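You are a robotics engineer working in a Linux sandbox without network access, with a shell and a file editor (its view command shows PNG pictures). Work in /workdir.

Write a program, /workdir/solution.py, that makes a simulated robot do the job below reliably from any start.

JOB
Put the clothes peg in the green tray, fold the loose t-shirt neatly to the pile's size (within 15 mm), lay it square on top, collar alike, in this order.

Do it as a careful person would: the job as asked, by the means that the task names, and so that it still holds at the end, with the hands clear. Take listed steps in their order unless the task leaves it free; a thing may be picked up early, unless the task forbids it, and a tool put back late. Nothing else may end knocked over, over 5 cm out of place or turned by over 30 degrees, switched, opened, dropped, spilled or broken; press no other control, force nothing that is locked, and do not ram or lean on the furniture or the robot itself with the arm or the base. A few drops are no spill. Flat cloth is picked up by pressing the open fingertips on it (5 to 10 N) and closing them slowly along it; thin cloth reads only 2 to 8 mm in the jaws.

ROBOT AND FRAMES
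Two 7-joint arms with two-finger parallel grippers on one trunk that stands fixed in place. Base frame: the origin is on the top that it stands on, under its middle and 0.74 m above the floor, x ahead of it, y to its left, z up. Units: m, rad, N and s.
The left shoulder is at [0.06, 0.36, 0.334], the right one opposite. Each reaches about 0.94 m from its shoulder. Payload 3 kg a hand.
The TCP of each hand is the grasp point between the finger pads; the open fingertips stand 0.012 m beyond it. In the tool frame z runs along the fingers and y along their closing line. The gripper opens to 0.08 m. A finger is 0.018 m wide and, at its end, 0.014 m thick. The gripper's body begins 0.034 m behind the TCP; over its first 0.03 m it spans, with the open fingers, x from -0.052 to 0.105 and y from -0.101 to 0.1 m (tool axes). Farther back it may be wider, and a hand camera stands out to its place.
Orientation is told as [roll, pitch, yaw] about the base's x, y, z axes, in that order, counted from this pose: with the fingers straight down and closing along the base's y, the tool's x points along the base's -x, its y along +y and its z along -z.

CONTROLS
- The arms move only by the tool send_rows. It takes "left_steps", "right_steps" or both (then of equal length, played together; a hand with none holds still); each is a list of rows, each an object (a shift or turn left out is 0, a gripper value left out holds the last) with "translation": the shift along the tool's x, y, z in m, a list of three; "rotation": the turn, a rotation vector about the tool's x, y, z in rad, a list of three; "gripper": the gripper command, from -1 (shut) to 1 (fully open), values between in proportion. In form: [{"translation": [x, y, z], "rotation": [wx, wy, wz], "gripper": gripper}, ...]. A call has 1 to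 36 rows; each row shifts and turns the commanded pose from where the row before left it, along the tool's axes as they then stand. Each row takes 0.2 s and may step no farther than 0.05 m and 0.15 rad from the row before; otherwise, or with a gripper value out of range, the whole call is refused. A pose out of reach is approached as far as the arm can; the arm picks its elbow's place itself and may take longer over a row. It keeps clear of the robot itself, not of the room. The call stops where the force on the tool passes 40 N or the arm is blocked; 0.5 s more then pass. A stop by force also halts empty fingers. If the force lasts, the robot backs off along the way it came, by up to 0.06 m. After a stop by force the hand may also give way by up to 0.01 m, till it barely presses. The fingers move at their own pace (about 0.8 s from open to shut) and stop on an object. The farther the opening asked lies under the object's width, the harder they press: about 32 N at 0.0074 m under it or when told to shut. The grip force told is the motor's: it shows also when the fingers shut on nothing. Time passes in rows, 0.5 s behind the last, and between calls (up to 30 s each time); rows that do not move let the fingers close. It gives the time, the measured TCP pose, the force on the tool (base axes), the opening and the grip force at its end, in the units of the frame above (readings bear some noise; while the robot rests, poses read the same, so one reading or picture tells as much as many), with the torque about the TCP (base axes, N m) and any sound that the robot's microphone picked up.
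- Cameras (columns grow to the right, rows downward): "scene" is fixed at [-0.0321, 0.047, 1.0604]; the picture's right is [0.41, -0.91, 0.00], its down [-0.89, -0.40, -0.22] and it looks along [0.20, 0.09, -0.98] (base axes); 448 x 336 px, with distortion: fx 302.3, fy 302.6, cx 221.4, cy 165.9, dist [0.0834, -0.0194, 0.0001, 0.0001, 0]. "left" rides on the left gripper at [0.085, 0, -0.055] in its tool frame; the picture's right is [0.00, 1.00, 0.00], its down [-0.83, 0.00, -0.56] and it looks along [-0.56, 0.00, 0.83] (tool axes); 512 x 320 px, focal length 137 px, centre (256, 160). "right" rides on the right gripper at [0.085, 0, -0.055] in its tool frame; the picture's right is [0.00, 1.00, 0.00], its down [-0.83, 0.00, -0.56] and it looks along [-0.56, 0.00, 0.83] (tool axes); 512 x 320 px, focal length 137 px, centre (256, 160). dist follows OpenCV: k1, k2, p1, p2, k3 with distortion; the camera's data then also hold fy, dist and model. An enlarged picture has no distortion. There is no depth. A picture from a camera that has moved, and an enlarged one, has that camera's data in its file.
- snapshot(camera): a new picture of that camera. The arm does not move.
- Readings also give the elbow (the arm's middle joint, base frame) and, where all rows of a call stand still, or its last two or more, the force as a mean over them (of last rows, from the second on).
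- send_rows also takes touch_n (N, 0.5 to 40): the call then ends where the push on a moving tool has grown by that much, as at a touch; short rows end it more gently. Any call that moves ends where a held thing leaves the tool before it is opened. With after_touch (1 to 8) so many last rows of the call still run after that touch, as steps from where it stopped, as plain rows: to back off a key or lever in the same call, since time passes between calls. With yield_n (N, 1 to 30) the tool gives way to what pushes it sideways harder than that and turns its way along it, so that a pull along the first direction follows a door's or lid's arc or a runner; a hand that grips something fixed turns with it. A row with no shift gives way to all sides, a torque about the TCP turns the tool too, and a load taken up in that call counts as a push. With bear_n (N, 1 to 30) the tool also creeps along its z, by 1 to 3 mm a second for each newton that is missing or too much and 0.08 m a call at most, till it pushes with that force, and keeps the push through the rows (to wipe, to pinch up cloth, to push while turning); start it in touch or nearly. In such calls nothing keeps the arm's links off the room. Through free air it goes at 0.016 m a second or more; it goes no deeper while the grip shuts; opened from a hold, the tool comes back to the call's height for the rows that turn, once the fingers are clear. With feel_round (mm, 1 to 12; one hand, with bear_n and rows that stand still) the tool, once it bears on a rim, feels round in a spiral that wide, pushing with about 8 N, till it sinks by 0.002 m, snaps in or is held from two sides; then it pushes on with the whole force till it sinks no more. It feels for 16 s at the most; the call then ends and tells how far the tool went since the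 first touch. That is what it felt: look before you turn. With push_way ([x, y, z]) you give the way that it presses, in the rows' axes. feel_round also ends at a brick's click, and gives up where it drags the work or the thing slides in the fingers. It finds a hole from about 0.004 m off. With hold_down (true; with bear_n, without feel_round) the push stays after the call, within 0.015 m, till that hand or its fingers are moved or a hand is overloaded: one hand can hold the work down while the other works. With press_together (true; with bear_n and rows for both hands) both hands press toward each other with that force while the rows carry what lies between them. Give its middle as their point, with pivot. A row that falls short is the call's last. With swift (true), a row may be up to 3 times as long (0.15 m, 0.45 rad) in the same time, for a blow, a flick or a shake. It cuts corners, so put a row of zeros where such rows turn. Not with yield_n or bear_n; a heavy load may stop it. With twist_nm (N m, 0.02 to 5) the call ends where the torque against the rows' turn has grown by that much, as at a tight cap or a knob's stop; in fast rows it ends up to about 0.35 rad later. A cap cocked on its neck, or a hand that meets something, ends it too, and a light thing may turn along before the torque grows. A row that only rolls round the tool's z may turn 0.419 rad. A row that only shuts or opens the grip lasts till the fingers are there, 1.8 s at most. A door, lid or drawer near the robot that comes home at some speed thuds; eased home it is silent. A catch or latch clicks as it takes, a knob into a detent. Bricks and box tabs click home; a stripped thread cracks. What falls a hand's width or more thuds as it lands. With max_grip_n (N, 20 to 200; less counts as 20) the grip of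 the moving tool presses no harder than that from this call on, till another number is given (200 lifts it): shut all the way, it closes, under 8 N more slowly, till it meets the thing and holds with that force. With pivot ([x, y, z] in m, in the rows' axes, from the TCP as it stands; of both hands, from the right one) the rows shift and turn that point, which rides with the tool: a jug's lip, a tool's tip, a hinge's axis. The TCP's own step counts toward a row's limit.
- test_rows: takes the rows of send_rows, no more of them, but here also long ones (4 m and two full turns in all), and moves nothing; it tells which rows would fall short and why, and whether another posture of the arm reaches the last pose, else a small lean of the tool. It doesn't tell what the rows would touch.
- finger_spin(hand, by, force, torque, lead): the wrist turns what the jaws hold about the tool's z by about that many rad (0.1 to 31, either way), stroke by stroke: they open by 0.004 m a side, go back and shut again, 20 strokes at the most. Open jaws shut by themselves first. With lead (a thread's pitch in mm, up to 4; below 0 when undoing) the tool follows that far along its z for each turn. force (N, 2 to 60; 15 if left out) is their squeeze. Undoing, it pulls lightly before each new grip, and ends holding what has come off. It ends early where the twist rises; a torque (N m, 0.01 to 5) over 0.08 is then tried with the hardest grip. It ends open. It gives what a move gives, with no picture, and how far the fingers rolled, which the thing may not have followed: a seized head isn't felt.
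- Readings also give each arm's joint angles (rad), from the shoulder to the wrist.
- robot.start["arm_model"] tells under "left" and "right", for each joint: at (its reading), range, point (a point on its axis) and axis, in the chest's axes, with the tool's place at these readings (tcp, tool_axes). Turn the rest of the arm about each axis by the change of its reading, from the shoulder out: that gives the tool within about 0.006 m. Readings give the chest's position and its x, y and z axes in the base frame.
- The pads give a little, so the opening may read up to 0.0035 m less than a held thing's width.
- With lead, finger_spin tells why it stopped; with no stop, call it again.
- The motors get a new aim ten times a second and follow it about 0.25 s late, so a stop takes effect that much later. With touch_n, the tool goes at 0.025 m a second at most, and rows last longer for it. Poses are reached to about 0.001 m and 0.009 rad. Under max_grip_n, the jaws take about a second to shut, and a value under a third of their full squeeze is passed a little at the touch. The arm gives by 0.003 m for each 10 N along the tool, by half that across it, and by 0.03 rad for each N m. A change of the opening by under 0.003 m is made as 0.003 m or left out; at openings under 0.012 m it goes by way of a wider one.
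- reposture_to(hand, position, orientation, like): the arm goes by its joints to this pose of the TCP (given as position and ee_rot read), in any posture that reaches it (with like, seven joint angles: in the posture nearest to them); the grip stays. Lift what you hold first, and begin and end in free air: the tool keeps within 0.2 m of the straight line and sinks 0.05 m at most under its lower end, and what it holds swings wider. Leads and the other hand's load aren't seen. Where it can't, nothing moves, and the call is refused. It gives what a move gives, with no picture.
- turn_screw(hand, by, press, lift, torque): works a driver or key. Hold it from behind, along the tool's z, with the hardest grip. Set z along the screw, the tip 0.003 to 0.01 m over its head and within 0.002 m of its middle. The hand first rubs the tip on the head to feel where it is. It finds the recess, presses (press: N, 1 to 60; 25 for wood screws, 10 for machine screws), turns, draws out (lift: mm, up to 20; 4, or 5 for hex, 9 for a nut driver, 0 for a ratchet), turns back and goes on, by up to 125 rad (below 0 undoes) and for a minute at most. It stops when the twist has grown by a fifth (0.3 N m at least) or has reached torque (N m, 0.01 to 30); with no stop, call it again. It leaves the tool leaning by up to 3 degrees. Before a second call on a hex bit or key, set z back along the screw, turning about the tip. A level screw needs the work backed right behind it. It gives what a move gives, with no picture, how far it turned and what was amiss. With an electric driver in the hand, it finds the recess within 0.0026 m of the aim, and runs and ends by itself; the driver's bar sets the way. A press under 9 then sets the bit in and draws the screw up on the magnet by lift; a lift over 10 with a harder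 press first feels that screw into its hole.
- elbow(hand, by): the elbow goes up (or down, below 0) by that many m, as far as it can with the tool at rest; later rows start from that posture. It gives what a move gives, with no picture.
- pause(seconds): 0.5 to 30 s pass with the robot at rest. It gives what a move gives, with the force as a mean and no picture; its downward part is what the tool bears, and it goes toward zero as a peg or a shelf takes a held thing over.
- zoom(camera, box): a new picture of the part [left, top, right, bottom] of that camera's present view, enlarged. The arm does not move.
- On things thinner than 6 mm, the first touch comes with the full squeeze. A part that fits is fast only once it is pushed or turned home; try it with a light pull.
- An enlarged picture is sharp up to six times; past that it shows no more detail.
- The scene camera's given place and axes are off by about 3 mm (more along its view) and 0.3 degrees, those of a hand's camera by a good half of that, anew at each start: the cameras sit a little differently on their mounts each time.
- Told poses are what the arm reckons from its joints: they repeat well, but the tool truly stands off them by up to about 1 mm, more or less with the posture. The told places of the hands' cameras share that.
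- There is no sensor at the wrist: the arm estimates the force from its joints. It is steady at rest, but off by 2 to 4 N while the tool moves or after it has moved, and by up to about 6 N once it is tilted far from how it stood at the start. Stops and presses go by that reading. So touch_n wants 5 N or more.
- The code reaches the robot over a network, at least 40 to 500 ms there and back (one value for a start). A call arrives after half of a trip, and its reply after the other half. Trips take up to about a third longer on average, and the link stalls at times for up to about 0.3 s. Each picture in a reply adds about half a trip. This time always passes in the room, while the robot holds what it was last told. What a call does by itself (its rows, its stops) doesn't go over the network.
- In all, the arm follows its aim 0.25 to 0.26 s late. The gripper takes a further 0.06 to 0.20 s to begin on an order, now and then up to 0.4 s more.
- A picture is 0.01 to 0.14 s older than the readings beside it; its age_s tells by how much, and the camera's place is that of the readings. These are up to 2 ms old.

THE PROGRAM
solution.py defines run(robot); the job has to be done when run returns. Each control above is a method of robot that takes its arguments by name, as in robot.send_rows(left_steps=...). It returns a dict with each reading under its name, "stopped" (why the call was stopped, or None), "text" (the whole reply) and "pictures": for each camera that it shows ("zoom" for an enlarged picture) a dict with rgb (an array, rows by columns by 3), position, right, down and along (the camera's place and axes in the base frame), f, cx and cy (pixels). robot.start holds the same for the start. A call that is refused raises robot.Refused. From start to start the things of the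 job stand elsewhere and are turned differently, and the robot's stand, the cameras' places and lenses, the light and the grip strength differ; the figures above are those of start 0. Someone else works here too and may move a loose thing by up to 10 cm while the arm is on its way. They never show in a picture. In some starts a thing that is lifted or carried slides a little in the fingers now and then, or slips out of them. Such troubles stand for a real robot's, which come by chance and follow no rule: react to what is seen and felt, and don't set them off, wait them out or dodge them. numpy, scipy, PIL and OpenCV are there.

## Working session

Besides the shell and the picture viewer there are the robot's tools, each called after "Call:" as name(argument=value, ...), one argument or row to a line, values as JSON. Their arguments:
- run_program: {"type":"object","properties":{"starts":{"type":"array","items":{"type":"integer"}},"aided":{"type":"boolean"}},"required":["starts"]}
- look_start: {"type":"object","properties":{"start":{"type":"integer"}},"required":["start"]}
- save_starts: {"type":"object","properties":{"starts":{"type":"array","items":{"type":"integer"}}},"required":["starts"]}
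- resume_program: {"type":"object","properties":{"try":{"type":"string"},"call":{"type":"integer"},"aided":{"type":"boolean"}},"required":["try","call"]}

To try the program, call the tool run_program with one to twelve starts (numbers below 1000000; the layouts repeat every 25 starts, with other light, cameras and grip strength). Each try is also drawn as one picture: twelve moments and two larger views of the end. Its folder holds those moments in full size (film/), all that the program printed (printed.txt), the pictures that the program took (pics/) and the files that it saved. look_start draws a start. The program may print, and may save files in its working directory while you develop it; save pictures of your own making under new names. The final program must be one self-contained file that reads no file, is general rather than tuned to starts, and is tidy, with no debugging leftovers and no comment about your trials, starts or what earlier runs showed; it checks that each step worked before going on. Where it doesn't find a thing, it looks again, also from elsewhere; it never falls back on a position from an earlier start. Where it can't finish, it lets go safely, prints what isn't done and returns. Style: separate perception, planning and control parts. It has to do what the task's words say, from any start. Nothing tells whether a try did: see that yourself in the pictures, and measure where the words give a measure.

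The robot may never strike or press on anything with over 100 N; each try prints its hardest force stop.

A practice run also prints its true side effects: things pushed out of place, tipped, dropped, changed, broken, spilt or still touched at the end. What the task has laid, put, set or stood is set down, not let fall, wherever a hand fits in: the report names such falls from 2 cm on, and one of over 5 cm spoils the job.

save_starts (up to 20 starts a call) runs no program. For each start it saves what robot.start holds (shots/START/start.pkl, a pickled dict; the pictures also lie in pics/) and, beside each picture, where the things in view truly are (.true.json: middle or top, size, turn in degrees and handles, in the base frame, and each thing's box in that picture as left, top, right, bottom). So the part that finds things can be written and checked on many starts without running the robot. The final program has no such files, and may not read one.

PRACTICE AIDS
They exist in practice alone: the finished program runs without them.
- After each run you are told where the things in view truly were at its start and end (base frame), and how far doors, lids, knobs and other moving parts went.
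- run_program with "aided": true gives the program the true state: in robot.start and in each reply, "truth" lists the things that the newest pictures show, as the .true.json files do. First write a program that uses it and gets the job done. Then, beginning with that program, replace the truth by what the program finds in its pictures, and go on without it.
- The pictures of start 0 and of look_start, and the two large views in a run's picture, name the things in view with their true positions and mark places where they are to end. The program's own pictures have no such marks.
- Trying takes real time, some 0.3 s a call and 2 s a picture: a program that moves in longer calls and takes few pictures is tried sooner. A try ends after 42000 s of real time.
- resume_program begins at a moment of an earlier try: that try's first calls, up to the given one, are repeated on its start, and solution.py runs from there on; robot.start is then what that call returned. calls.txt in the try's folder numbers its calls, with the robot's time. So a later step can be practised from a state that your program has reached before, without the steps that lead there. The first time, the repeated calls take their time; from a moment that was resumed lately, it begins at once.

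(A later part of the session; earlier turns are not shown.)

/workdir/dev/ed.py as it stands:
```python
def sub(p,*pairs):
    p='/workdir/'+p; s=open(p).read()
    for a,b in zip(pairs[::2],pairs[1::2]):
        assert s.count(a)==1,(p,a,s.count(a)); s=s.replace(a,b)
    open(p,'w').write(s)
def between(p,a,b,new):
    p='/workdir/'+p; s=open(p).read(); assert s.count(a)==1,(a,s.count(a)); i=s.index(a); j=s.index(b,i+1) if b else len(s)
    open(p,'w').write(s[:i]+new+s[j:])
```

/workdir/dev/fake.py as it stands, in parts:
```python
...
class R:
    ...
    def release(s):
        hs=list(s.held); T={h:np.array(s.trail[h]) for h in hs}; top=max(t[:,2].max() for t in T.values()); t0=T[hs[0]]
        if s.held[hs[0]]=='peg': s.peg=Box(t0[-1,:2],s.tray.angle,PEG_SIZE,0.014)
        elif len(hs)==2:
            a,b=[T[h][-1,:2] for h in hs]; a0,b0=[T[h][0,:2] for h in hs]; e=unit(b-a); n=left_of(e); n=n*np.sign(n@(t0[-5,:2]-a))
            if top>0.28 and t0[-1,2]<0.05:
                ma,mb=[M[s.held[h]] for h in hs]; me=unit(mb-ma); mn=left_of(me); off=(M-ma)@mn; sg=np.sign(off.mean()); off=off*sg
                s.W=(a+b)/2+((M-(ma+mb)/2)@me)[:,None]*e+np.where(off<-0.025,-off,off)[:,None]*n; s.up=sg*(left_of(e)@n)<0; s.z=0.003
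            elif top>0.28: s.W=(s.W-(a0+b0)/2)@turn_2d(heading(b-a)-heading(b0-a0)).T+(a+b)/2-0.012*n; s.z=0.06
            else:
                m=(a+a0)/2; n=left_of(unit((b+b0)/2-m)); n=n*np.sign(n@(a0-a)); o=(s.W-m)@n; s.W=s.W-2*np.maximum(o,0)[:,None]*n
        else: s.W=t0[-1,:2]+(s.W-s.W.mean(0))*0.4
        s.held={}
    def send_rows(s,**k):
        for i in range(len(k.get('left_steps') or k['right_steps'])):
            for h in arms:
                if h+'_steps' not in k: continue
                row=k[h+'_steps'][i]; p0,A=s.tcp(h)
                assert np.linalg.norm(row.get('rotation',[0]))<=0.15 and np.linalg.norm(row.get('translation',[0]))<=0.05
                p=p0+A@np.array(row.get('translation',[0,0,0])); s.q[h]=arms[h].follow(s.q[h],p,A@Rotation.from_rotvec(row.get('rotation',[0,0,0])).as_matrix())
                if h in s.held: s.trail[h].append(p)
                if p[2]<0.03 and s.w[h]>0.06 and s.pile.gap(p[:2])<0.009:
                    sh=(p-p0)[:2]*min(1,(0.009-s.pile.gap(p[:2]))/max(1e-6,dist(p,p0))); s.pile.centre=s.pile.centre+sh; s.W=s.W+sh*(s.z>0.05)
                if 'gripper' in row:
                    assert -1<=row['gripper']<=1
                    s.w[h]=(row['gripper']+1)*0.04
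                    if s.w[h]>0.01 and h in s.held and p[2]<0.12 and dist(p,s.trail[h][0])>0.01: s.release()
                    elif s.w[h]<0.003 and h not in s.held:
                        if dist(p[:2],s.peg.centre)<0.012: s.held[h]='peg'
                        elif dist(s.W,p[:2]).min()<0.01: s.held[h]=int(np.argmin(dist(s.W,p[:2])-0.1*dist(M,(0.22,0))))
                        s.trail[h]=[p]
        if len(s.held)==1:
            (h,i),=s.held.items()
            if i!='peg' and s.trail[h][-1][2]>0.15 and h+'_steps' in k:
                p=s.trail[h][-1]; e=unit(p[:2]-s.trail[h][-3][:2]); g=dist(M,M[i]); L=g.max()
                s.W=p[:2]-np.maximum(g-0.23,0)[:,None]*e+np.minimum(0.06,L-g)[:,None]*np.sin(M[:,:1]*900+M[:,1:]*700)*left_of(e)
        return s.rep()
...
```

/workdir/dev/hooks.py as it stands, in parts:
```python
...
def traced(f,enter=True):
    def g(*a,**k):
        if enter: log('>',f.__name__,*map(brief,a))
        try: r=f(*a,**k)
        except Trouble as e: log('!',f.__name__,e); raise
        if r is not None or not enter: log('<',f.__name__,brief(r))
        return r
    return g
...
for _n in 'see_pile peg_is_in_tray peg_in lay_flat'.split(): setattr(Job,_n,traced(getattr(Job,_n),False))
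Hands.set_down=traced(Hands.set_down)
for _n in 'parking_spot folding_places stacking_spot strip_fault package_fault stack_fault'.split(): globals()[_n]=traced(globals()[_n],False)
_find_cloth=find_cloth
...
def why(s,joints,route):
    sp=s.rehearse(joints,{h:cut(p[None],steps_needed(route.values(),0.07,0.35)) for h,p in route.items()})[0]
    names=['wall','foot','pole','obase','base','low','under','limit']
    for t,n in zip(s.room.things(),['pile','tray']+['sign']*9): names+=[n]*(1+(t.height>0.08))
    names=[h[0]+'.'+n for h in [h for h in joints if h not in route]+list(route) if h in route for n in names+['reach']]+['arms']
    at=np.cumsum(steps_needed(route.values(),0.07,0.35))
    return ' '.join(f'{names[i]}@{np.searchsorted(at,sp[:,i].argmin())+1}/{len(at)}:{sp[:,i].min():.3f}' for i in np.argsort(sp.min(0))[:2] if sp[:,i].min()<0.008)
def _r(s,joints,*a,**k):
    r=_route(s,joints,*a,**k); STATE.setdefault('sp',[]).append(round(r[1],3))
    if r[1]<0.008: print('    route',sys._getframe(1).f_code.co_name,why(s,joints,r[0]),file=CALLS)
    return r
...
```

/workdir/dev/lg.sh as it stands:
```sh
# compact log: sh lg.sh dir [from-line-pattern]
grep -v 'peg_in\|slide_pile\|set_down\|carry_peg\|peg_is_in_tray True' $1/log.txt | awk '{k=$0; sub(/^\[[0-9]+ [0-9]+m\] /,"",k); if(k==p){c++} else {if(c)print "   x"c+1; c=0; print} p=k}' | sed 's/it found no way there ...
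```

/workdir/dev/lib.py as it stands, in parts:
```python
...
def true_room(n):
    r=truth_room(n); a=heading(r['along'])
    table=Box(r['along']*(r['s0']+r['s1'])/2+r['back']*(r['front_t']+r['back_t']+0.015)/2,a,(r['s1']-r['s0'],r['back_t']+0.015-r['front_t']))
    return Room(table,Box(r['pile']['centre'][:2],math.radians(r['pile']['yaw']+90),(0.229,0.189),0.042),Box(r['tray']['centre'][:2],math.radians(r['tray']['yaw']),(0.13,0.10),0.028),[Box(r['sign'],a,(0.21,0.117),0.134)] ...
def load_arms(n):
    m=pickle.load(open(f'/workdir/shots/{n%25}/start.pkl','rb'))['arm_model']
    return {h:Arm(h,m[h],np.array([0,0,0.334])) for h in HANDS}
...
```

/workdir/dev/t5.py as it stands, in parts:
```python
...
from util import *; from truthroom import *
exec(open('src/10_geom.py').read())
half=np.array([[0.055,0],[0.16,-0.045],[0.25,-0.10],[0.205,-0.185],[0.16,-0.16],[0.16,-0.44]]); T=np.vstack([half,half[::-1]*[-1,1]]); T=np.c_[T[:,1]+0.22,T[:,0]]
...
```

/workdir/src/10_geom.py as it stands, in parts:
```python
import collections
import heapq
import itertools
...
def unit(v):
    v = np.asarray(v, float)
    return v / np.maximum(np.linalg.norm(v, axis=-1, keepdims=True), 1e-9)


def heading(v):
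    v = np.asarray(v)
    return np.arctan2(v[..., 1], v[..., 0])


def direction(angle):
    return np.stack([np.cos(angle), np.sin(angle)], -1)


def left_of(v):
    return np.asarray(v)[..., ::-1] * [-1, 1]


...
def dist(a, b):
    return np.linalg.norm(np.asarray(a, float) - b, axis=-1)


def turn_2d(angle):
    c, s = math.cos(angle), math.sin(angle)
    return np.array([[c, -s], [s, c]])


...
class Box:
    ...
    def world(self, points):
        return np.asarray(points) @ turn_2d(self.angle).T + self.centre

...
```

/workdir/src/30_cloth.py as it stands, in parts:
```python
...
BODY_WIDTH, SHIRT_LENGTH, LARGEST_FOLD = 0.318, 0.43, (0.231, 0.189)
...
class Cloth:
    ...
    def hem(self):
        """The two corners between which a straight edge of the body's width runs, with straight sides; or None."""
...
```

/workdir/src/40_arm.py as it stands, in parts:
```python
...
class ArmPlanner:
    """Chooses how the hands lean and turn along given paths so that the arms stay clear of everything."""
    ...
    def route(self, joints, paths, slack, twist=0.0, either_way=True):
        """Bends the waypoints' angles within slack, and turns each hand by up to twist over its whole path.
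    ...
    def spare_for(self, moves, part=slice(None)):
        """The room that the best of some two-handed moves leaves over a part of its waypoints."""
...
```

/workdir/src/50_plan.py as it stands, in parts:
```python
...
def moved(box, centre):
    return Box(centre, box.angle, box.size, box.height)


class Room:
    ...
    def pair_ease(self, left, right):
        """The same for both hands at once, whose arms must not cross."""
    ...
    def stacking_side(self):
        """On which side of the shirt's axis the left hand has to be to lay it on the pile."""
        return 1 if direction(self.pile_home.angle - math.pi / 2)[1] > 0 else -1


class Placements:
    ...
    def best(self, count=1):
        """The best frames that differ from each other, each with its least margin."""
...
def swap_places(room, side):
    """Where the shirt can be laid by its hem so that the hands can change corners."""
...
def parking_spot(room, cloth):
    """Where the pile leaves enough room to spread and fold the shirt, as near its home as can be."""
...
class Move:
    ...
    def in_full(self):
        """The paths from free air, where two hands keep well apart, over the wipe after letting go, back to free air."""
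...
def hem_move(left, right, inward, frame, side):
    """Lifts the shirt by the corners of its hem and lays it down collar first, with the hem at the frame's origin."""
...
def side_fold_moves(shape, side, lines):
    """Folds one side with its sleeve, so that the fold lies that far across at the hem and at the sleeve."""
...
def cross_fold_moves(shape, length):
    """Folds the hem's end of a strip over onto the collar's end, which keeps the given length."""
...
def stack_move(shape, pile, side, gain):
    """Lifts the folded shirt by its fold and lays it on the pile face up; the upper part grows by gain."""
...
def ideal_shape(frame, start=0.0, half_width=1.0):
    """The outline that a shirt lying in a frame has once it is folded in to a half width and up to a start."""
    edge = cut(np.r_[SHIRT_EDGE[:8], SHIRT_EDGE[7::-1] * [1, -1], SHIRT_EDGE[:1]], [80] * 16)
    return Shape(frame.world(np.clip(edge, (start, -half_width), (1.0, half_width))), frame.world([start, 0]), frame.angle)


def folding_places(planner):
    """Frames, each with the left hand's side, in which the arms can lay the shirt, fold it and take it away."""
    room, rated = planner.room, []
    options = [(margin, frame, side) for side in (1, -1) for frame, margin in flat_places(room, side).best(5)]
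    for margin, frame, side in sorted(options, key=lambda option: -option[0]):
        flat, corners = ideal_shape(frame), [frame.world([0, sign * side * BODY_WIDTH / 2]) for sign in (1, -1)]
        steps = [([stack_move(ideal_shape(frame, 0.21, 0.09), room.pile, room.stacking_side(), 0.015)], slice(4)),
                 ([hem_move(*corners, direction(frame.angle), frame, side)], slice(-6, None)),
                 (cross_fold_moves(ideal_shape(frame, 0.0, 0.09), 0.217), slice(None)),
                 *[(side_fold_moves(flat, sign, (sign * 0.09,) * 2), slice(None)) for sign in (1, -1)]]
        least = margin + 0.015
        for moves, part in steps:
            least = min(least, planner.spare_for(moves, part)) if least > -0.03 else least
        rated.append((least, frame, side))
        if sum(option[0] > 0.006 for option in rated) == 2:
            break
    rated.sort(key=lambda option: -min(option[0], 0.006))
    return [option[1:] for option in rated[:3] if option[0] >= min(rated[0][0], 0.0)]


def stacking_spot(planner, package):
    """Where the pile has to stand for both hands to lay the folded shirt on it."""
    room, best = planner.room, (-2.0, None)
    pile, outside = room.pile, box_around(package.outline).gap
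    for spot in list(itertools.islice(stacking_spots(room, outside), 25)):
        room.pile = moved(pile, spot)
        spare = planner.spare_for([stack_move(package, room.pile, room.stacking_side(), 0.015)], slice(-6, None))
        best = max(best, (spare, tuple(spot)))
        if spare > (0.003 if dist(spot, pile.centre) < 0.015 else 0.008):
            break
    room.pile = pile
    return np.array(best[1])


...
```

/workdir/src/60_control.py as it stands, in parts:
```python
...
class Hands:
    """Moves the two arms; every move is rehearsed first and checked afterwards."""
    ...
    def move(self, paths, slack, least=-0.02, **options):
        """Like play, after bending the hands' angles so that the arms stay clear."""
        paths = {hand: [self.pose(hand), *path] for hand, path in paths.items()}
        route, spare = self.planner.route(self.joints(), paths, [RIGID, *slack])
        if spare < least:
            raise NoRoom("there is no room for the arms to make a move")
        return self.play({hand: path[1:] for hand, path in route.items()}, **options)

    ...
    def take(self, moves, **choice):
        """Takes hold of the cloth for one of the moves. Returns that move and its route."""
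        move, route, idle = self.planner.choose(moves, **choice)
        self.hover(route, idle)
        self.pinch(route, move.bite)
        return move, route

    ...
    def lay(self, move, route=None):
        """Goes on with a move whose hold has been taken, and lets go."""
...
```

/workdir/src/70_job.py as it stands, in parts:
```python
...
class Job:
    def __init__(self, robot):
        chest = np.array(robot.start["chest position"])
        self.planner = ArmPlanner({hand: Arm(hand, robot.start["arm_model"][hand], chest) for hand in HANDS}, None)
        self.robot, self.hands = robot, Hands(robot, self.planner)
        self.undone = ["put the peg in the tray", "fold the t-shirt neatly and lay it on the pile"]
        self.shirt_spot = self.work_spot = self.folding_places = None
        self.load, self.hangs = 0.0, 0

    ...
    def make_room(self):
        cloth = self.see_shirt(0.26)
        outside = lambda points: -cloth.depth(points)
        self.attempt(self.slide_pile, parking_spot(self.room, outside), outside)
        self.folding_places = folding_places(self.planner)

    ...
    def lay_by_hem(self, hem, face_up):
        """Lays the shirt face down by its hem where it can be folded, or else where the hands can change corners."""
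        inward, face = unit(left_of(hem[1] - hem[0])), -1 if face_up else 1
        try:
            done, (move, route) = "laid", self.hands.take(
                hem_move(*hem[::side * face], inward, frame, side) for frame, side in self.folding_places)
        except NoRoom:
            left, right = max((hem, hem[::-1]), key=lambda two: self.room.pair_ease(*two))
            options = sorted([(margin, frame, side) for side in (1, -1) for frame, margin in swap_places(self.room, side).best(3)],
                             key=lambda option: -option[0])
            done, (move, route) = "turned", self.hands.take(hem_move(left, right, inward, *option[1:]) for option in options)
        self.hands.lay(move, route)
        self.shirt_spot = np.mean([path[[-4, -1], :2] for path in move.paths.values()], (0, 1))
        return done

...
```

```bash
cd /workdir/dev; sed -i "s/\[0\]))<=0.05$/[0]))<=0.05*(3 if k.get('swift') else 1)/" fake.py; time python fake.py 13; W=200 sh lg.sh /tmp/fake/999_start13 | tail -n +9
```

```text
Not done ['fold the t-shirt neatly and lay it on the pile'] the t-shirt did not come out neat
13 calls 683 cpu 104 pile off 0.018 shirt [0.196 0.328] [0.442 0.235] peg True
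[64 0m] > HANG
[64 0m] choose [.027] 1 {R: ([.313, .058], [.174, .055])}
[69 0m] shut {R: .004}
[75 0m] C([.271 .171],area .020,print False,whole False)
[75 0m] choose [.022] 1 {L: ([.315, .242], [.315, .242])}
[79 0m] shut {L: .004}
[91 0m] C([.379 .117],area .119,print True)
[91 0m] > SPREAD
[91 0m] choose [.015] 1 {L: ([.297, .322], [.64, .201]), R: ([.304, -.125], [.351, -.144])}
[96 0m] shut {L: .004, R: .004}
[102 0m] < spread_by spread
[108 0m] C([.368 .137],area .124,print False) hem ([.325 .375],[.127 .139])
[108 0m] > HEM
[108 0m] choose [.005, .003, -.007] 3 {L: ([.322, .355], [.1, .111]), R: ([.146, .146], [.301, -.09])}
[113 0m] shut {L: .004, R: .004}
[119 0m] < lay_by_hem laid
[125 0m] C([.37 .179],area .145,print False) hem ([.11 .137],[ .327 -.081])
[125 0m] flat? True Shape(Box([.216 .026],45,[. .])) neck [ .431 -. ] sides [.157 .157 .224 .158 .158 .227]
[125 0m] < lay_flat Shape(Box([.216 .026],45,[. .]))
[125 0m] > fold_and_stack Shape(Box([.216 .026],45,[. .])) .012
[125 0m] choose [-.006, .014] 2 {L: ([.293, .394], [.444, .243]), R: ([.124, .142], [.222, .045])}
[130 0m] shut {L: .004, R: .004}
[140 0m] C([.397 .154],area .118,print False) hem ([.155 .088],[ .328 -.086])
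[140 0m] shape Shape(Box([.216 .026],45,[. .])) neck [432 -2] ends [-2 -1 -2 -1 -1] [426 430 424 431 425] edges [ 90 94 96 99 102 106 110 113 115] [-159 -160 -159 -160 -160 -205 -229 -225 -147]
[140 0m] choose [.032] 1 {L: ([.333, -.069], [.222, .041]), R: ([.584, .104], [.413, .274])}
[145 0m] shut {L: .004, R: .004}
[155 0m] C([.368 .185],area .082,print False)
[155 0m] shape Shape(Box([.216 .026],45,[. .])) neck [431 1] ends [0 1 1 2 2] [425 430 422 429 423] edges [ 90 93 95 99 101 105 108 112 115] [-82 -85 -86 -90 -90 -94 -94 -98 -99]
[155 0m] < strip_fault .025
[155 0m] ! fold_and_stack the sides were not folded in neatly
[159 0m] C([.368 .185],area .084,print False)
[159 0m] < parking_spot [.675 .388]
[159 1m] < folding_places ((Box([.19 .013],40,[. .]),1),(Box([ .24 -.012],50,[. .]),1),(Box([.215 .025],45,[. .]),1))
[162 1m] C([.368 .185],area .082,print False)
[162 1m] > HANG
[162 1m] choose [.024] 1 {R: ([.273, -.012], [.174, .055])}
[167 1m] shut {R: .004}
[173 1m] C([.262 .161],area .017,print False,whole False)
[173 1m] choose [.027] 1 {L: ([.314, .221], [.314, .221])}
[177 1m] shut {L: .004}
[189 1m] C([.385 .118],area .118,print True)
[189 1m] > SPREAD
[189 1m] choose [.019] 1 {L: ([.62, .216], [.64, .201]), R: ([.175, .178], [.351, -.144])}
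[194 1m] shut {L: .004, R: .004}
[200 1m] < spread_by spread
[206 1m] C([.369 .135],area .124,print False) hem ([.323 .373],[.128 .137])
[206 1m] > HEM
[206 1m] choose [.005, -.007, -.001] 3 {L: ([.32, .354], [.083, .108]), R: ([.146, .144], [.266, -.109])}
[211 1m] shut {L: .004, R: .004}
[217 1m] < lay_by_hem laid
[223 1m] C([.358 .152],area .145,print False) hem ([.095 .133],[ .292 -.105])
[223 1m] flat? True Shape(Box([.191 .013],40,[. .])) neck [ .43 -. ] sides [.157 .157 .225 .157 .158 .226]
[223 1m] < lay_flat Shape(Box([.191 .013],40,[. .]))
[223 1m] > fold_and_stack Shape(Box([.191 .013],40,[. .])) .013
[223 1m] choose [.008] 1 {L: ([.11, .137], [.198, .031]), R: ([.302, .372], [.438, .209])}
[228 1m] shut {L: .004, R: .004}
[238 1m] C([.383 .125],area .118,print False) hem ([.137 .082],[ .292 -.107])
[238 1m] shape Shape(Box([.191 .013],40,[. .])) neck [432 3] ends [-1 -1 0 -1 -1] [427 431 424 429 425] edges [ 91 93 95 98 102 106 109 110 115] [-159 -159 -159 -159 -159 -203 -227 -226 -145]
[238 1m] choose [.035] 1 {L: ([.298, -.092], [.199, .027]), R: ([.565, .058], [.411, .242])}
[243 1m] shut {L: .004, R: .004}
[253 1m] C([.357 .158],area .082,print False)
[253 1m] shape Shape(Box([.191 .013],40,[. .])) neck [430 3] ends [1 0 1 0 1] [423 428 422 428 422] edges [ 90 93 95 98 102 105 108 110 114] [ -82 -85 -87 -90 -91 -93 -95 -98 -100]
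[253 1m] < strip_fault .025
[253 1m] ! fold_and_stack the sides were not folded in neatly
[257 1m] C([.357 .158],area .084,print False)
[257 1m] < parking_spot [.675 .388]
[257 1m] < folding_places ((Box([.215 .025],45,[. .]),1),(Box([.19 .013],40,[. .]),1))
[260 1m] C([.357 .158],area .082,print False)
[260 1m] > HANG
[260 1m] choose [.002] 1 {R: ([.157, .079], [.174, .055])}
[265 1m] shut {R: .004}
[271 1m] C([.264 .163],area .017,print False,whole False)
[271 1m] choose [.027] 1 {L: ([.317, .223], [.317, .223])}
[275 1m] shut {L: .004}
[287 1m] C([.396 .117],area .110,print False)
[287 1m] > SPREAD
[287 1m] choose [.017] 1 {L: ([.628, .209], [.64, .201]), R: ([.2, .183], [.351, -.144])}
[292 1m] shut {L: .004, R: .004}
[298 1m] < spread_by spread
[304 1m] C([.37 .142],area .126,print True) hem ([.317 .379],[.124 .139])
[304 1m] > HEM
[304 1m] choose FAILED [-.075, -.09]
[304 1m] choose [.02] 1 {L: ([.314, .36], [.336, .347]), R: ([.142, .146], [.118, .164])}
[309 1m] shut {L: .004, R: .004}
[315 1m] < lay_by_hem turned
[321 1m] C([.374 .08 ],area .136,print True) hem ([.361 .334],[.126 .132])
[321 1m] > HEM
[321 1m] choose FAILED [-.08, -.101]
[321 1m] choose [.023] 1 {L: ([.354, .315], [.336, .347]), R: ([.145, .136], [.118, .164])}
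[326 1m] shut {L: .004, R: .004}
[332 1m] < lay_by_hem turned
[338 1m] C([.374 .08 ],area .136,print True) hem ([.361 .334],[.126 .132])
[338 1m] > HEM
[338 1m] choose FAILED [-.117, -.086]
[338 1m] choose [.024] 1 {L: ([.354, .315], [.336, .347]), R: ([.145, .136], [.118, .164])}
[343 1m] shut {L: .004, R: .0}
[347 1m] shut {R: .0}
[347 1m] ! lay_by_hem the fingers got no hold of the shirt
[355 1m] C([.467 .302],area .032,print False,whole False)
[358 1m] C([.464 .28 ],area .034,print False)
[358 1m] > HANG
[358 1m] choose [.024] 1 {R: ([.372, .365], [.174, .055])}
[363 1m] shut {R: .004}
[369 1m] C([.449 .297],area .027,print False,whole False)
[369 1m] choose [.02] 1 {L: ([.548, .313], [.548, .313])}
[373 1m] shut {L: .0}
 x2
[377 1m] ! hang_and_spread the fingers got no hold of the shirt
[384 1m] C([.309 .275],area .034,print False)
[384 1m] > HANG
[384 1m] choose [.046] 1 {R: ([.333, .156], [.174, .055])}
[389 1m] shut {R: .004}
[395 1m] C([.276 .171],area .023,print False,whole False)
[395 1m] choose [.025] 1 {L: ([.34, .244], [.34, .244])}
[399 1m] shut {L: .004}
[411 1m] C([.394 .128],area .117,print False)
[411 1m] > SPREAD
[411 1m] choose [.022] 1 {L: ([.621, .238], [.64, .201]), R: ([.181, .173], [.351, -.144])}
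[416 1m] shut {L: .004, R: .004}
[422 1m] < spread_by spread
[428 1m] C([.367 .137],area .126,print True) hem ([.323 .375],[.122 .139])
[428 1m] > HEM
[428 1m] choose FAILED [-.093, -.092]
[428 1m] choose [.02] 1 {L: ([.32, .356], [.336, .347]), R: ([.141, .146], [.118, .164])}
[433 1m] shut {L: .004, R: .004}
[439 1m] < lay_by_hem turned
[445 1m] C([.374 .081],area .136,print True) hem ([.365 .338],[.127 .138])
[445 1m] > HEM
[445 1m] choose FAILED [-.093, -.028]
[445 1m] choose [.025] 1 {L: ([.358, .319], [.336, .347]), R: ([.147, .141], [.118, .164])}
[450 1m] shut {L: .004, R: .004}
[456 1m] < lay_by_hem turned
[462 1m] C([.374 .081],area .136,print True) hem ([.365 .338],[.127 .138])
[462 1m] > HEM
[462 1m] choose [-.005, -.082] 2 {L: ([.147, .141], [.1, .111]), R: ([.358, .319], [.301, -.09])}
[467 1m] shut {L: .004, R: .0}
[471 1m] shut {R: .0}
[471 1m] ! lay_by_hem the fingers got no hold of the shirt
[479 1m] C([.147 .144],area .026,print False,whole False)
[483 1m] C([.168 .145],area .028,print False)
[483 1m] > HANG
[483 1m] choose [-.048, -.044, .012] 3 {L: ([.082, .09], [.309, .341])}
[488 1m] shut {L: .004}
[494 1m] C([.263 .244],area .011,print False,whole False)
[494 1m] choose [.027] 1 {R: ([.25, .19], [.25, .19])}
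[498 1m] shut {R: .004}
[510 1m] C([.412 .153],area .114,print False)
[510 1m] > SPREAD
[510 1m] choose [.02] 1 {L: ([.61, .215], [.64, .201]), R: ([.194, .169], [.351, -.144])}
[515 1m] shut {L: .004, R: .004}
[521 1m] < spread_by spread
[527 1m] C([.397 .15 ],area .110,print False) hem ([.407 .379],[.174 .173])
[527 1m] > HEM
[527 1m] choose [.011] 1 {L: ([.401, .361], [.1, .111]), R: ([.193, .177], [.301, -.09])}
[532 1m] shut {L: .004, R: .004}
[539 1m] < lay_by_hem laid
[545 1m] C([.372 .178],area .145,print True) hem ([.111 .135],[ .329 -.083])
[545 1m] > HEM
[545 1m] choose [-.093, .009] 2 {L: ([.324, -.064], [.083, .108]), R: ([.13, .13], [.266, -.109])}
[550 1m] shut {L: .004, R: .004}
[557 1m] < lay_by_hem laid
[563 1m] C([.36 .151],area .145,print False) hem ([.095 .133],[ .294 -.109])
[563 1m] flat? True Shape(Box([.193 .011],40,[. .])) neck [ .431 -. ] sides [.157 .157 .224 .158 .158 .227]
[563 1m] < lay_flat Shape(Box([.193 .011],40,[. .]))
[563 1m] > fold_and_stack Shape(Box([.193 .011],40,[. .])) .015
[563 1m] choose [.014] 1 {L: ([.111, .135], [.2, .03]), R: ([.301, .371], [.438, .209])}
[568 1m] shut {L: .004, R: .004}
[578 1m] C([.384 .124],area .118,print False) hem ([.139 .078],[ .293 -.11 ])
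[578 1m] shape Shape(Box([.193 .011],40,[. .])) neck [432 -3] ends [-2 -1 -1 -1 0] [427 429 424 432 426] edges [ 90 94 96 99 102 105 109 112 116] [-159 -159 -160 -160 -160 -205 -229 -224 -148]
[578 1m] choose [.038] 1 {L: ([.3, -.093], [.2, .025]), R: ([.566, .059], [.411, .242])}
[583 1m] shut {L: .004, R: .004}
[593 1m] C([.358 .157],area .082,print False)
[593 1m] shape Shape(Box([.193 .011],40,[. .])) neck [430 0] ends [0 0 0 1 1] [424 427 422 430 421] edges [ 89 93 95 98 101 104 108 112 114] [ -82 -86 -86 -89 -91 -93 -95 -97 -100]
[593 1m] < strip_fault .026
[593 1m] ! fold_and_stack the sides were not folded in neatly
[597 1m] C([.358 .157],area .084,print False)
[597 1m] < parking_spot [.675 .388]
[597 2m] < folding_places ((Box([.215 .025],45,[. .]),1),(Box([.19 .013],40,[. .]),1))
[600 2m] C([.358 .158],area .082,print False)
[600 2m] > HANG
[600 2m] choose [.021] 1 {R: ([.429, .339], [.174, .055])}
[605 2m] shut {R: .004}
[611 2m] C([.269 .169],area .019,print False,whole False)
[611 2m] choose [.027] 1 {L: ([.326, .238], [.326, .238])}
[615 2m] shut {L: .004}
[627 2m] C([.395 .091],area .098,print False) hem ([.623 .245],[.285 .239])
[627 2m] > HEM
[627 2m] choose [.011] 1 {L: ([.606, .234], [.1, .111]), R: ([.303, .229], [.301, -.09])}
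[632 2m] shut {L: .004, R: .004}
[639 2m] < lay_by_hem laid
[645 2m] C([.365 .17 ],area .145,print False) hem ([.263 .415],[.102 .151])
[645 2m] flat? True Shape(Box([.18 .284],-32,[. .])) neck [.431 . ] sides [.157 .157 .226 .157 .157 .226]
[645 2m] < lay_flat Shape(Box([.18 .284],-32,[. .]))
[645 2m] > fold_and_stack Shape(Box([.18 .284],-32,[. .])) .025
[645 2m] choose [-.05, .003] 2 {L: ([.555, .294], [.444, .112]), R: ([.271, .4], [.2, .284])}
[651 2m] shut {L: .004, R: .004}
[662 2m] C([.347 .138],area .118,print False) hem ([.224 .357],[.099 .149])
[662 2m] shape Shape(Box([.18 .284],-32,[. .])) neck [432 0] ends [ 0 -1 -1 -1 -2] [428 432 425 430 427] edges [ 89 93 96 98 104 107 110 112 117] [-159 -158 -158 -158 -159 -205 -226 -222 -145]
[662 2m] choose [-.04, .009] 2 {L: ([.341, -.056], [.467, .15]), R: ([.116, .149], [.196, .28])}
[668 2m] shut {L: .004, R: .004}
[679 2m] C([.371 .173],area .082,print False)
[679 2m] shape Shape(Box([.18 .284],-32,[. .])) neck [430 1] ends [1 0 1 1 1] [422 431 422 427 424] edges [ 89 92 94 98 102 106 109 111 116] [-82 -84 -86 -89 -90 -92 -94 -98 -98]
[679 2m] < strip_fault .025
[679 2m] ! fold_and_stack the sides were not folded in neatly
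[681 2m] GAVE UP the t-shirt did not come out neat
[683 2m] END
real	1m42.675s
user	1m43.698s
sys	0m0.356s
```

```bash
cd /workdir/dev; cat >> lib.py <<'E'
exec('def why'+open('/workdir/dev/hooks.py').read().split('def why')[1].split('def _r(')[0])
def parked_room(n):
    room=true_room(n); room.pile=moved(room.pile,parking_spot(room,no_cloth)); return room
def tell(P,move,part=slice(None)):
    paths,slack=move.in_full(); r,sp=P.route({},{h:p[part] for h,p in paths.items()},slack[part],move.twist); return f'{sp:.3f} '+why(P,{},r)
E
cat > t.py <<'E'
from lib import *
from multiprocessing import Pool
def one(n):
    room=parked_room(n); P=ArmPlanner(load_arms(n),room); (F,S),*_=folding_places(P); out=[f'{n} {F.centre} {math.degrees(F.angle):.0f} {S}']
    for side in (1,-1):
      for f,m in swap_places(room,side).best(5):
        c=[f.world([0,sg*side*0.159]) for sg in (1,-1)]
        out.append(f'  {side} {f.centre} {math.degrees(f.angle):.0f} {m:.3f} lay '+tell(P,hem_move(*c,direction(f.angle),f,side),slice(-6,None))+' | next '+tell(P,hem_move(*c[::-1],direction(f.angle),F,S)))
    return '\n'.join(out)
print('\n'.join(Pool(2).map(one,[13,1])))
E
OMP_NUM_THREADS=1 python t.py | sed 's/0\././g'
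```

```text
13 [.215 .025] 45 1
  1 [.24 .24] 310 .041 lay .029  | next -.090 l.wall@5/11:-.092 l.limit@6/11:-.042
  1 [.2  .24] 320 .037 lay .018  | next -.092 arms@5/12:-.092 l.limit@2/12:-.049
  1 [.22 .2 ] 320 .031 lay .018  | next -.092 arms@3/12:-.092 l.wall@6/12:-.069
  1 [.2  .02] 50 .031 lay .009  | next -.012 arms@13/15:-.012 l.limit@13/15:.001
  1 [.22 .22] 300 .030 lay .024  | next -.085 arms@3/11:-.085 l.wall@5/11:-.053
  -1 [.2  .22] 300 .024 lay .000 l.limit@4/5:.000 | next -.008 l.limit@1/12:-.008 l.reach@12/12:-.004
  -1 [.2 .2] 290 .021 lay .001 l.limit@4/5:.001 | next .002 arms@1/13:.002 l.limit@11/13:.005
  -1 [.24 .24] 300 .018 lay .000 l.limit@4/5:.000 l.under@4/5:.008 | next .004 r.obase@1/12:.004 l.limit@10/12:.008
  -1 [.16 .24] 310 .014 lay .000 l.limit@5/5:.000 r.obase@4/5:.007 | next -.022 l.limit@9/12:-.022 l.under@1/12:-.005
  -1 [.28 .26] 300 .014 lay -.029 arms@1/5:-.029 l.limit@4/5:-.009 | next .006 l.limit@10/12:.006 r.obase@1/12:.007
1 [ .49 -.25] 125 -1
  1 [ .24 -.22] 50 .049 lay .017  | next .009 
  1 [ .26 -.22] 60 .040 lay .004 r.wall@1/5:.004 | next .003 r.limit@1/11:.003 l.sign@10/11:.003
  1 [ .28 -.22] 50 .040 lay .008  | next -.007 arms@1/11:-.007 r.limit@1/11:.006
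  1 [.28 .14] 290 .038 lay .022  | next -.180 l.limit@13/14:-.180 l.wall@7/14:-.149
  1 [ .2  -.24] 40 .037 lay .016  | next .001 l.obase@1/11:.001 arms@1/11:.005
  -1 [ .24 -.2 ] 70 .032 lay .002 r.limit@5/5:.002 | next .004 l.pole@1/13:.004 l.sign@13/13:.004
  -1 [.24 .18] 290 .029 lay .002 l.limit@5/5:.002 arms@1/5:.005 | next .012 
  -1 [.32 .14] 280 .026 lay .014  | next .010 
  -1 [ .28 -.22] 70 .024 lay -.023 r.under@4/5:-.023 l.wall@1/5:-.010 | next .005 l.sign@12/13:.005 l.obase@1/13:.007
  -1 [ .2  -.22] 60 .024 lay .003 r.limit@4/5:.003 r.pole@5/5:.007 | next -.011 l.pole@1/13:-.011 r.limit@10/13:.002
```

```bash
cd /workdir/dev; python - <<'E'
from ed import *
between('src/50_plan.py','def folding_places','def stacking_spot(','''def hem_corners(frame, side):
    """The corners of the hem of a shirt lying in a frame, the one on the given side first."""
    return [frame.world([0, sign * BODY_WIDTH / 2]) for sign in (side, -side)]


class Workplace:
    """Frames in which the shirt can be worked on while the pile stands where it does, each with the left hand's side."""

    START, LANDING, WHOLE = slice(4), slice(-6, None), slice(None)

    def __init__(self, planner):
        self.planner, self.room = planner, planner.room

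    def rehearsed(self, places, steps_at):
        """The best of some places in which the arms have room for all steps; a step is a choice of moves and a part."""
        options, rated = [(margin, frame, side) for side in (1, -1) for frame, margin in places(self.room, side).best(6)], []
        for margin, frame, side in sorted(options, key=lambda option: -option[0]):
            least = margin + 0.015
            for moves, part in steps_at(frame, side):
                least = min(least, self.planner.spare_for(moves, part)) if least > -0.03 else least
            rated.append((least, frame, side))
            if sum(option[0] > 0.006 for option in rated) == 2:
                break
        rated.sort(key=lambda option: -min(option[0], 0.006))
        return [option[1:] for option in rated[:3] if option[0] >= min(rated[0][0] - 0.004, 0.0)]

    @functools.cached_property
    def folding(self):
        def steps_at(frame, side):
            flat, strip, package = ideal_shape(frame), ideal_shape(frame, 0.0, 0.09), ideal_shape(frame, 0.21, 0.09)
            return [([stack_move(package, self.room.pile, self.room.stacking_side(), 0.015)], self.START),
                    ([hem_move(*hem_corners(frame, side), direction(frame.angle), frame, side)], self.LANDING),
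                    (cross_fold_moves(strip, 0.217), self.WHOLE),
                    *[(side_fold_moves(flat, sign, (sign * 0.09,) * 2), self.WHOLE) for sign in (1, -1)]]

        return self.rehearsed(flat_places, steps_at)

    @functools.cached_property
    def swapping(self):
        def steps_at(frame, side):
            inward = direction(frame.angle)
            return [([hem_move(*hem_corners(frame, -side), inward, *self.folding[0])], self.WHOLE),
                    ([hem_move(*hem_corners(frame, side), inward, frame, side)], self.LANDING)]

        return self.rehearsed(swap_places, steps_at)


''')
sub('src/10_geom.py','import heapq','import functools\nimport heapq')
sub('src/70_job.py','self.work_spot = self.folding_places = None','self.work_spot = self.workplace = None',
'self.folding_places = folding_places(self.planner)','self.workplace = Workplace(self.planner)')
between('src/70_job.py','            done, (move, route) = "laid"','        self.hands.lay(move, route)','''            done, (move, route) = "laid", self.hands.take(
                hem_move(*hem[::side * face], inward, frame, side) for frame, side in 2 * self.workplace.folding)
        except NoRoom:
            holds = sorted((hem, hem[::-1]), key=lambda two: -self.room.pair_ease(*two))
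            done, (move, route) = "turned", self.hands.take(
                hem_move(*hold, inward, *place) for hold in holds for place in self.workplace.swapping + self.workplace.folding)
''')
sub('dev/hooks.py',"parking_spot folding_places ","parking_spot ","Hands.set_down=traced(Hands.set_down)","Hands.set_down=traced(Hands.set_down); Workplace.rehearsed=traced(Workplace.rehearsed,False)")
sub('dev/fake.py',"m=(a+a0)/2; n=left_of(unit((b+b0)/2-m));","bend=lambda p,p0:(p+p0)/2+unit(p-p0)*(0.005 if dist(p,p0)<0.15 else 0.018 if dist(p,p0)<0.3 else 0.014); m=bend(a,a0); n=left_of(unit(bend(b,b0)-m));",
"elif top>0.28: s.W=(s.W-(a0+b0)/2)@turn_2d(heading(b-a)-heading(b0-a0)).T+(a+b)/2-0.012*n; s.z=0.06","elif top>0.28: e0=unit(b0-a0); q=s.W-(a0+b0)/2; s.W=(a+b)/2+(q@e0)[:,None]*e+(np.abs(q@left_of(e0))-0.01)[:,None]*n; s.z=0.06; s.up=True",
"dist(s.W,p[:2]).min()<0.01","dist(s.W,p[:2]).min()<0.012")
E
sh mk.sh; time T=200 sh all.sh
```

```text
Not done ['fold the t-shirt neatly and lay it on the pile'] the loose t-shirt was not found 1 calls 262 cpu 35 pile off 0.007 shirt [0.211 0.113] [0.052 0.054] peg True 

0 calls 384 cpu 117 pile off 0.001 shirt [-0.004  0.001] [0.202 0.182] peg True 

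2 calls 273 cpu 140 pile off 0.001 shirt [-0.004 -0.   ] [0.202 0.182] peg True 

Not done ['put the peg in the tray', 'fold the t-shirt neatly and lay it on the pile'] the peg was not found or could not be moved 4 calls 164 cpu 36 pile off 0.000 shirt [0.019 0.336] [0.215 0.189] peg False 

Not done: put the pile back in its place. 5 calls 196 cpu 22 pile off 0.067 shirt [-0.004  0.   ] [0.203 0.182] peg True 

Not done ['fold the t-shirt neatly and lay it on the pile'] the arms found no free way Not done: put the pile back in its place. 3 calls 285 cpu 121 pile off 0.163 shirt [-0.012  0.477] [0.437 0.472] peg True 

6 calls 200 cpu 30 pile off 0.001 shirt [-0.004 -0.001] [0.203 0.184] peg True 

8 calls 181 cpu 39 pile off 0.000 shirt [-0.005 -0.001] [0.204 0.183] peg True 

7 calls 205 cpu 85 pile off 0.000 shirt [-0.004 -0.001] [0.202 0.183] peg True 

9 calls 199 cpu 43 pile off 0.003 shirt [-0.005  0.001] [0.202 0.184] peg True 

10 calls 181 cpu 31 pile off 0.000 shirt [-0.004 -0.001] [0.203 0.183] peg True 

12 calls 196 cpu 35 pile off 0.006 shirt [-0.004  0.001] [0.204 0.184] peg True 

13 calls 199 cpu 35 pile off 0.002 shirt [-0.004 -0.001] [0.203 0.183] peg True 

11 calls 436 cpu 104 pile off 0.004 shirt [-0.009  0.014] [0.214 0.194] peg True 

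14 calls 181 cpu 37 pile off 0.000 shirt [-0.004  0.001] [0.202 0.183] peg True 

15 calls 217 cpu 28 pile off 0.007 shirt [-0.003 -0.001] [0.204 0.181] peg True 

17 calls 355 cpu 76 pile off 0.013 shirt [-0.005  0.016] [0.203 0.184] peg True 
Still running in the background as job /tmp/bash_jobs.1000/2fa50a05684c (pid 3346).
```

```bash
tail -n 14 /tmp/bash_jobs.1000/2fa50a05684c/stdout | grep .; cd /workdir/dev; for n in 1 3 4 5; do echo "== $n"; W=170 sh lg.sh /tmp/fake/999_start$n | grep -v 'shut\|shape' | head -${N:-22} | tail -n +2; done
```

```text
16 calls 293 cpu 117 pile off 0.008 shirt [-0.008  0.016] [0.214 0.192] peg True 
19 calls 191 cpu 38 pile off 0.018 shirt [-0.004  0.001] [0.203 0.184] peg True 
18 calls 350 cpu 93 pile off 0.002 shirt [-0.005  0.   ] [0.202 0.181] peg True 
20 calls 263 cpu 33 pile off 0.003 shirt [-0.005 -0.001] [0.202 0.184] peg True 
Not done ['put the peg in the tray', 'fold the t-shirt neatly and lay it on the pile'] the peg was not found or could not be moved 21 calls 168 cpu 45 pile off 0.000 shirt [0.043 0.286] [0.19  0.206] peg False 
Not done ['fold the t-shirt neatly and lay it on the pile'] the loose t-shirt was not found 23 calls 229 cpu 64 pile off 0.000 shirt [0.271 0.227] [0.051 0.055] peg True 
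== 1
[25 0m] TRANSIT .0 {L: array([ .407, .123, .3 , -. , -.001, -.599]), R: array([ .368, -.269, .48 , -. , .25 , .288])} {L: array([ .407, .123, .3 , . , . , -.6 ]), R: arra
[46 0m] C([ .329 -.283],area .031,print False)
[46 0m] < parking_spot [ .447 -.589]
[49 0m] C([ .329 -.283],area .031,print False)
[49 0m] > HANG
[49 0m] choose [-.004, .003] 2 {L: ([.231, -.318], [.284, -.005])}
[60 0m] C([ .313 -.15 ],area .021,print False,whole False)
[60 0m] choose [.024] 1 {R: ([.327, -.249], [.327, -.249])}
[76 0m] C([ .387 -.044],area .116,print False)
[76 0m] > SPREAD
[76 0m] choose [.023] 1 {L: ([.271, .179], [.319, .2]), R: ([.35, -.261], [.664, -.089])}
[87 0m] < spread_by spread
[93 0m] C([ .383 -.074],area .124,print True) hem ([ .143 -.113],[ .38 -.317])
[93 0m] > HEM
[93 0m] < rehearsed ((Box([.528 .038],220,[. .]),-1),(Box([ .49 -.262],125,[. .]),-1))
[93 0m] choose [.016] 1 {L: ([.162, -.116], [.452, .159]), R: ([.374, -.298], [.634, -.058])}
[104 0m] < lay_by_hem laid
[110 0m] C([ .36 -.104],area .145,print False) hem ([ .624 -.087],[.426 .155])
[110 0m] flat? True Shape(Box([.526 .036],220,[. .])) neck [ .431 -. ] sides [.157 .157 .225 .157 .158 .227]
[110 0m] < lay_flat Shape(Box([.526 .036],220,[. .]))
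[110 0m] > fold_and_stack Shape(Box([.526 .036],220,[. .])) .012
== 3
[46 0m] C([.224 .11 ],area .031,print False)
[46 0m] < parking_spot [.71 .35]
[46 0m] choose [.059] 1 {L: ([.469, .2], [.61, .284])}
[55 0m] < see_pile Box([.708 .35 ],126,[.232 .191])
[59 0m] C([.223 .11 ],area .031,print False)
[59 0m] > HANG
[59 0m] choose [.042] 1 {R: ([.257, .011], [.626, .015])}
[70 0m] C([.53 .132],area .021,print False,whole False)
[70 0m] choose [.052] 1 {L: ([.464, .196], [.464, .196])}
[86 0m] C([.321 .205],area .090,print False) hem ([.552 .268],[.245 .37 ])
[86 0m] > HEM
[86 1m] < rehearsed ((Box([.19 .225],310,[. .]),-1),(Box([ .165 -.025],40,[. .]),1),(Box([ .265 -.05 ],55,[. .]),1))
[86 1m] choose [-.03, -.081, -.021, -.026, -.008, -.002] 6 {L: ([.533, .264], [.137, .015]), R: ([.258, .355], [.37, -.148])}
[98 1m] < lay_by_hem laid
[104 1m] C([.38 .037],area .092,print False) hem ([.139 .047],[ .395 -.151])
[104 1m] flat? False Shape(Box([ .257 -.056],36,[. .])) neck [ .35 -.032] sides [.158 .15 .049 .148 .146 .12 ]
[104 1m] > HEM
[104 1m] choose [-.099, .003, .015] 3 {L: ([.159, .044], [.137, .015]), R: ([.388, -.133], [.37, -.148])}
[115 1m] < lay_by_hem laid
[121 1m] C([.377 .043],area .096,print False) hem ([.134 .049],[ .397 -.149])
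[121 1m] flat? False Shape(Box([ .255 -.056],38,[. .])) neck [ .36 -.028] sides [.163 .157 .064 .15 .151 .113]
== 4
[27 0m] C([ .295 -.346],area .031,print False)
[27 0m] choose [-.083, -.076, .021] 3 {L: ([.284, -.056], [.36, -.05])}
[44 0m] choose FAILED [-.089, -.081, -.06, -.085, -.073, -.074, -.081, -.05, -.086, -.053, -.061, -.08]
[47 0m] C([ .295 -.346],area .031,print False)
[47 0m] choose [-.053, -.049, -.082, -.09, .017] 5 {L: ([.36, -.05], [.36, -.05])}
[85 0m] TRANSIT .0 {L: array([ .248, -.125, .3 , . , . , -1.2 ]), R: array([.038, .158, .48 , . , .25 , 1.151])} {L: array([ .248, -.125, .3 , . , . , -1.2 ]), R: array([
 x2
[162 1m] < peg_is_in_tray False
[162 1m] GAVE UP the peg was not found or could not be moved
[164 1m] END
== 5
[49 0m] C([.4 .229],area .031,print False)
[49 0m] < parking_spot [.473 .506]
[52 0m] C([.399 .229],area .031,print False)
[52 0m] > HANG
[52 0m] choose [.034] 1 {R: ([.476, .158], [.469, -.021])}
[63 0m] C([.425 .095],area .027,print False,whole False)
[63 0m] choose [.025] 1 {L: ([.385, .208], [.385, .208])}
[80 0m] C([ .352 -.114],area .110,print False) hem ([.286 .104],[ .068 -.146])
[80 0m] > HEM
[80 0m] < rehearsed ((Box([.203 .013],325,[. .]),1),(Box([.178 . ],0,[. .]),1),(Box([ .178 -.037],20,[. .]),1))
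[80 0m] choose [.01] 1 {L: ([.282, .085], [.268, .14]), R: ([.087, -.14], [.105, -.092])}
[92 0m] < lay_by_hem laid
[98 0m] C([ .366 -.108],area .145,print False) hem ([ .102 -.128],[ .301 -.367])
[98 0m] flat? True Shape(Box([ .2 -.248],41,[. .])) neck [ .43 -. ] sides [.157 .156 .222 .158 .158 .228]
[98 0m] < lay_flat Shape(Box([ .2 -.248],41,[. .]))
[98 0m] > fold_and_stack Shape(Box([ .2 -.248],41,[. .])) .012
[98 0m] choose [.019] 1 {L: ([.118, -.124], [.208, -.229]), R: ([.306, .113], [.445, -.049])}
[114 0m] C([ .394 -.14 ],area .113,print False)
[114 0m] choose [.023] 1 {L: ([.308, -.352], [.213, -.241]), R: ([.573, -.198], [.433, -.035])}
[129 0m] C([ .364 -.107],area .075,print False)
[129 0m] < strip_fault .004
```

```bash
tail -n 3 /tmp/bash_jobs.1000/2fa50a05684c/stdout | grep .; cd /workdir/dev; for n in 0 1 2 3 5 7 11 16 17 18 21 23 24; do echo "== $n"; W=150 sh lg.sh /tmp/fake/999_start$n | grep '!\|FAILED\|stacking_spot\|see_pile\|TRANSIT -.02' | cut -c1-110| head -7; done
```

```text
Not done ['fold the t-shirt neatly and lay it on the pile'] the loose t-shirt was not found 23 calls 229 cpu 64 pile off 0.000 shirt [0.271 0.227] [0.051 0.055] peg True 
== 0
[57 0m] < see_pile Box([.638 .326],132,[.233 .192])
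[199 2m] ! hang_and_spread the fingers got no hold of the shirt
[221 2m] ! hang_and_spread the fingers got no hold of the shirt
[239 2m] ! hang_and_spread the fingers got no hold of the shirt
[359 2m] < see_pile Box([.639 .326],132,[.232 .192])
[359 2m] < stacking_spot [.639 .326]
[384 2m] < see_pile Box([.54 .229],132,[.22 .19])
== 1
[159 0m] < see_pile Box([ .447 -.589],63,[.232 .192])
[159 0m] < stacking_spot [ .405 -.49 ]
[167 0m] < see_pile Box([ .456 -.536],63,[.233 .192])
[175 0m] < see_pile Box([ .406 -.494],63,[.231 .193])
[175 1m] choose FAILED [-.091, -.086, -.092]
[175 1m] ! fold_and_stack there is no room for the arms to make a move
[195 1m] ! hang_and_spread the t-shirt did not hang from the hand
== 2
[60 0m] < see_pile Box([.691 .345],136,[.231 .191])
[91 0m] choose FAILED [-.284, -.153, -.195, -.142]
[108 1m] choose FAILED [-.09, -.09, -.088, -.075]
[108 1m] choose FAILED [-.142, -.051, -.016, -.026, -.038, -.035, -.04, -.095]
[108 1m] ! lay_by_hem there is no room for the arms to make a move
[113 1m] choose FAILED [-.08, -.087, -.087, -.047]
[113 1m] choose FAILED [-.091, -.077, -.023, -.027, -.058, -.027, -.088, -.05]
== 3
[55 0m] < see_pile Box([.708 .35 ],126,[.232 .191])
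[209 1m] ! fold_and_stack there is no room for the arms to make a move
[279 2m] TRANSIT -.02 {L: array([-.131, .102, .28 , -.066, .072, .383]), R: array([ .286, .331, .28 , -.018, -
[279 2m] ! lay_flat the arms found no free way
[281 2m] TRANSIT -.02 {L: array([-.131, .102, .28 , -.066, .072, .383]), R: array([ .286, .331, .28 , -.018, -
[283 2m] TRANSIT -.02 {L: array([-.131, .102, .28 , -.066, .072, .383]), R: array([ .286, .331, .28 , -.018, -
== 5
[148 0m] < see_pile Box([.473 .506],-179,[.232 .19 ])
[148 0m] < stacking_spot [.393 .426]
[157 0m] < see_pile Box([.395 .488],-179,[.233 .192])
[165 0m] < see_pile Box([.393 .427],-179,[.232 .191])
[192 0m] < see_pile Box([.41 .525],-179,[.221 .19 ])
[192 0m] choose FAILED [-.067, -.19]
== 7
[81 0m] choose FAILED [-.06, -.1, -.121, -.24]
[98 1m] choose FAILED [-.097, -.078, -.092, -.086]
[98 1m] choose FAILED [-.101, -.073, -.034, -.028, -.026, -.03, -.07, -.088, -.084, -.077]
[98 1m] ! lay_by_hem there is no room for the arms to make a move
[103 1m] choose FAILED [-.084, -.089, -.084, -.074]
[188 1m] < see_pile Box([.671 .357],129,[.233 .192])
[188 1m] < stacking_spot [.671 .357]
== 11
[64 0m] < see_pile Box([.695 .386],131,[.231 .192])
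[179 1m] < see_pile Box([.695 .386],131,[.232 .192])
[179 1m] < stacking_spot [.695 .386]
[179 1m] choose FAILED [-.024, -.02, -.023]
[179 1m] ! fold_and_stack there is no room for the arms to make a move
[281 1m] < see_pile Box([.694 .386],131,[.232 .192])
[281 1m] < stacking_spot [.694 .386]
== 16
[60 0m] < see_pile Box([.651 .392],118,[.232 .192])
[91 0m] choose FAILED [-.185, -.122, -.105, -.095]
[108 1m] choose FAILED [-.104, -.089, -.092, -.094]
[108 1m] choose FAILED [-.088, -.097, -.094, -.084, -.114, -.095, -.09, -.062, -.087, -.08]
[108 1m] ! lay_by_hem there is no room for the arms to make a move
[113 1m] choose FAILED [-.092, -.091, -.091, -.084]
[113 1m] choose FAILED [-.086, -.106, -.142, -.069, -.078, -.097, -.057, -.061, -.074, -.095]
== 17
[63 0m] < see_pile Box([.664 .403],148,[.233 .191])
[163 1m] ! fold_and_stack there is no room for the arms to make a move
[284 1m] < see_pile Box([.664 .403],148,[.232 .192])
[284 1m] < stacking_spot [.582 .402]
[293 1m] < see_pile Box([.619 .429],148,[.232 .191])
[303 1m] < see_pile Box([.579 .387],149,[.234 .228])
[313 1m] < see_pile Box([.573 .414],148,[.232 .191])
== 18
[60 0m] < see_pile Box([.651 .386],115,[.232 .193])
[113 0m] choose FAILED [-.015, -.08, -.076, -.009]
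[183 1m] ! fold_and_stack there is no room for the arms to make a move
[305 1m] < see_pile Box([.651 .387],115,[.232 .193])
[305 2m] < stacking_spot [.65 .279]
[315 2m] < see_pile Box([.656 .285],115,[.232 .192])
[342 2m] < see_pile Box([.613 .345],115,[.219 .19 ])
== 21
[25 0m] choose FAILED [-.075, -.076, -.091, -.077, -.075, -.072, -.088, -.095, -.065, -.082, -.081, -.078]
[48 0m] choose FAILED [-.07, -.087, -.058, -.073, -.081, -.066, -.052, -.059, -.075, -.085, -.082, -.052]
== 23
[168 1m] < see_pile Box([ .318 -.427],44,[.231 .191])
[168 1m] < stacking_spot [ .389 -.441]
[168 1m] choose FAILED [-.105, -.018, -.09, -.018]
[168 1m] ! fold_and_stack there is no room for the arms to make a move
[188 1m] ! hang_and_spread the t-shirt did not hang from the hand
[227 1m] ! lay_flat the loose t-shirt was not found
== 24
[70 0m] ! hang_and_spread there is no room for the arms to make a move
[160 1m] choose FAILED [-.016, -.024]
[160 1m] ! fold_and_stack there is no room for the arms to make a move
[183 1m] ! hang_and_spread there is no room for the arms to make a move
[424 3m] < see_pile Box([ .283 -.438],43,[.232 .191])
[424 3m] < stacking_spot [ .283 -.438]
```

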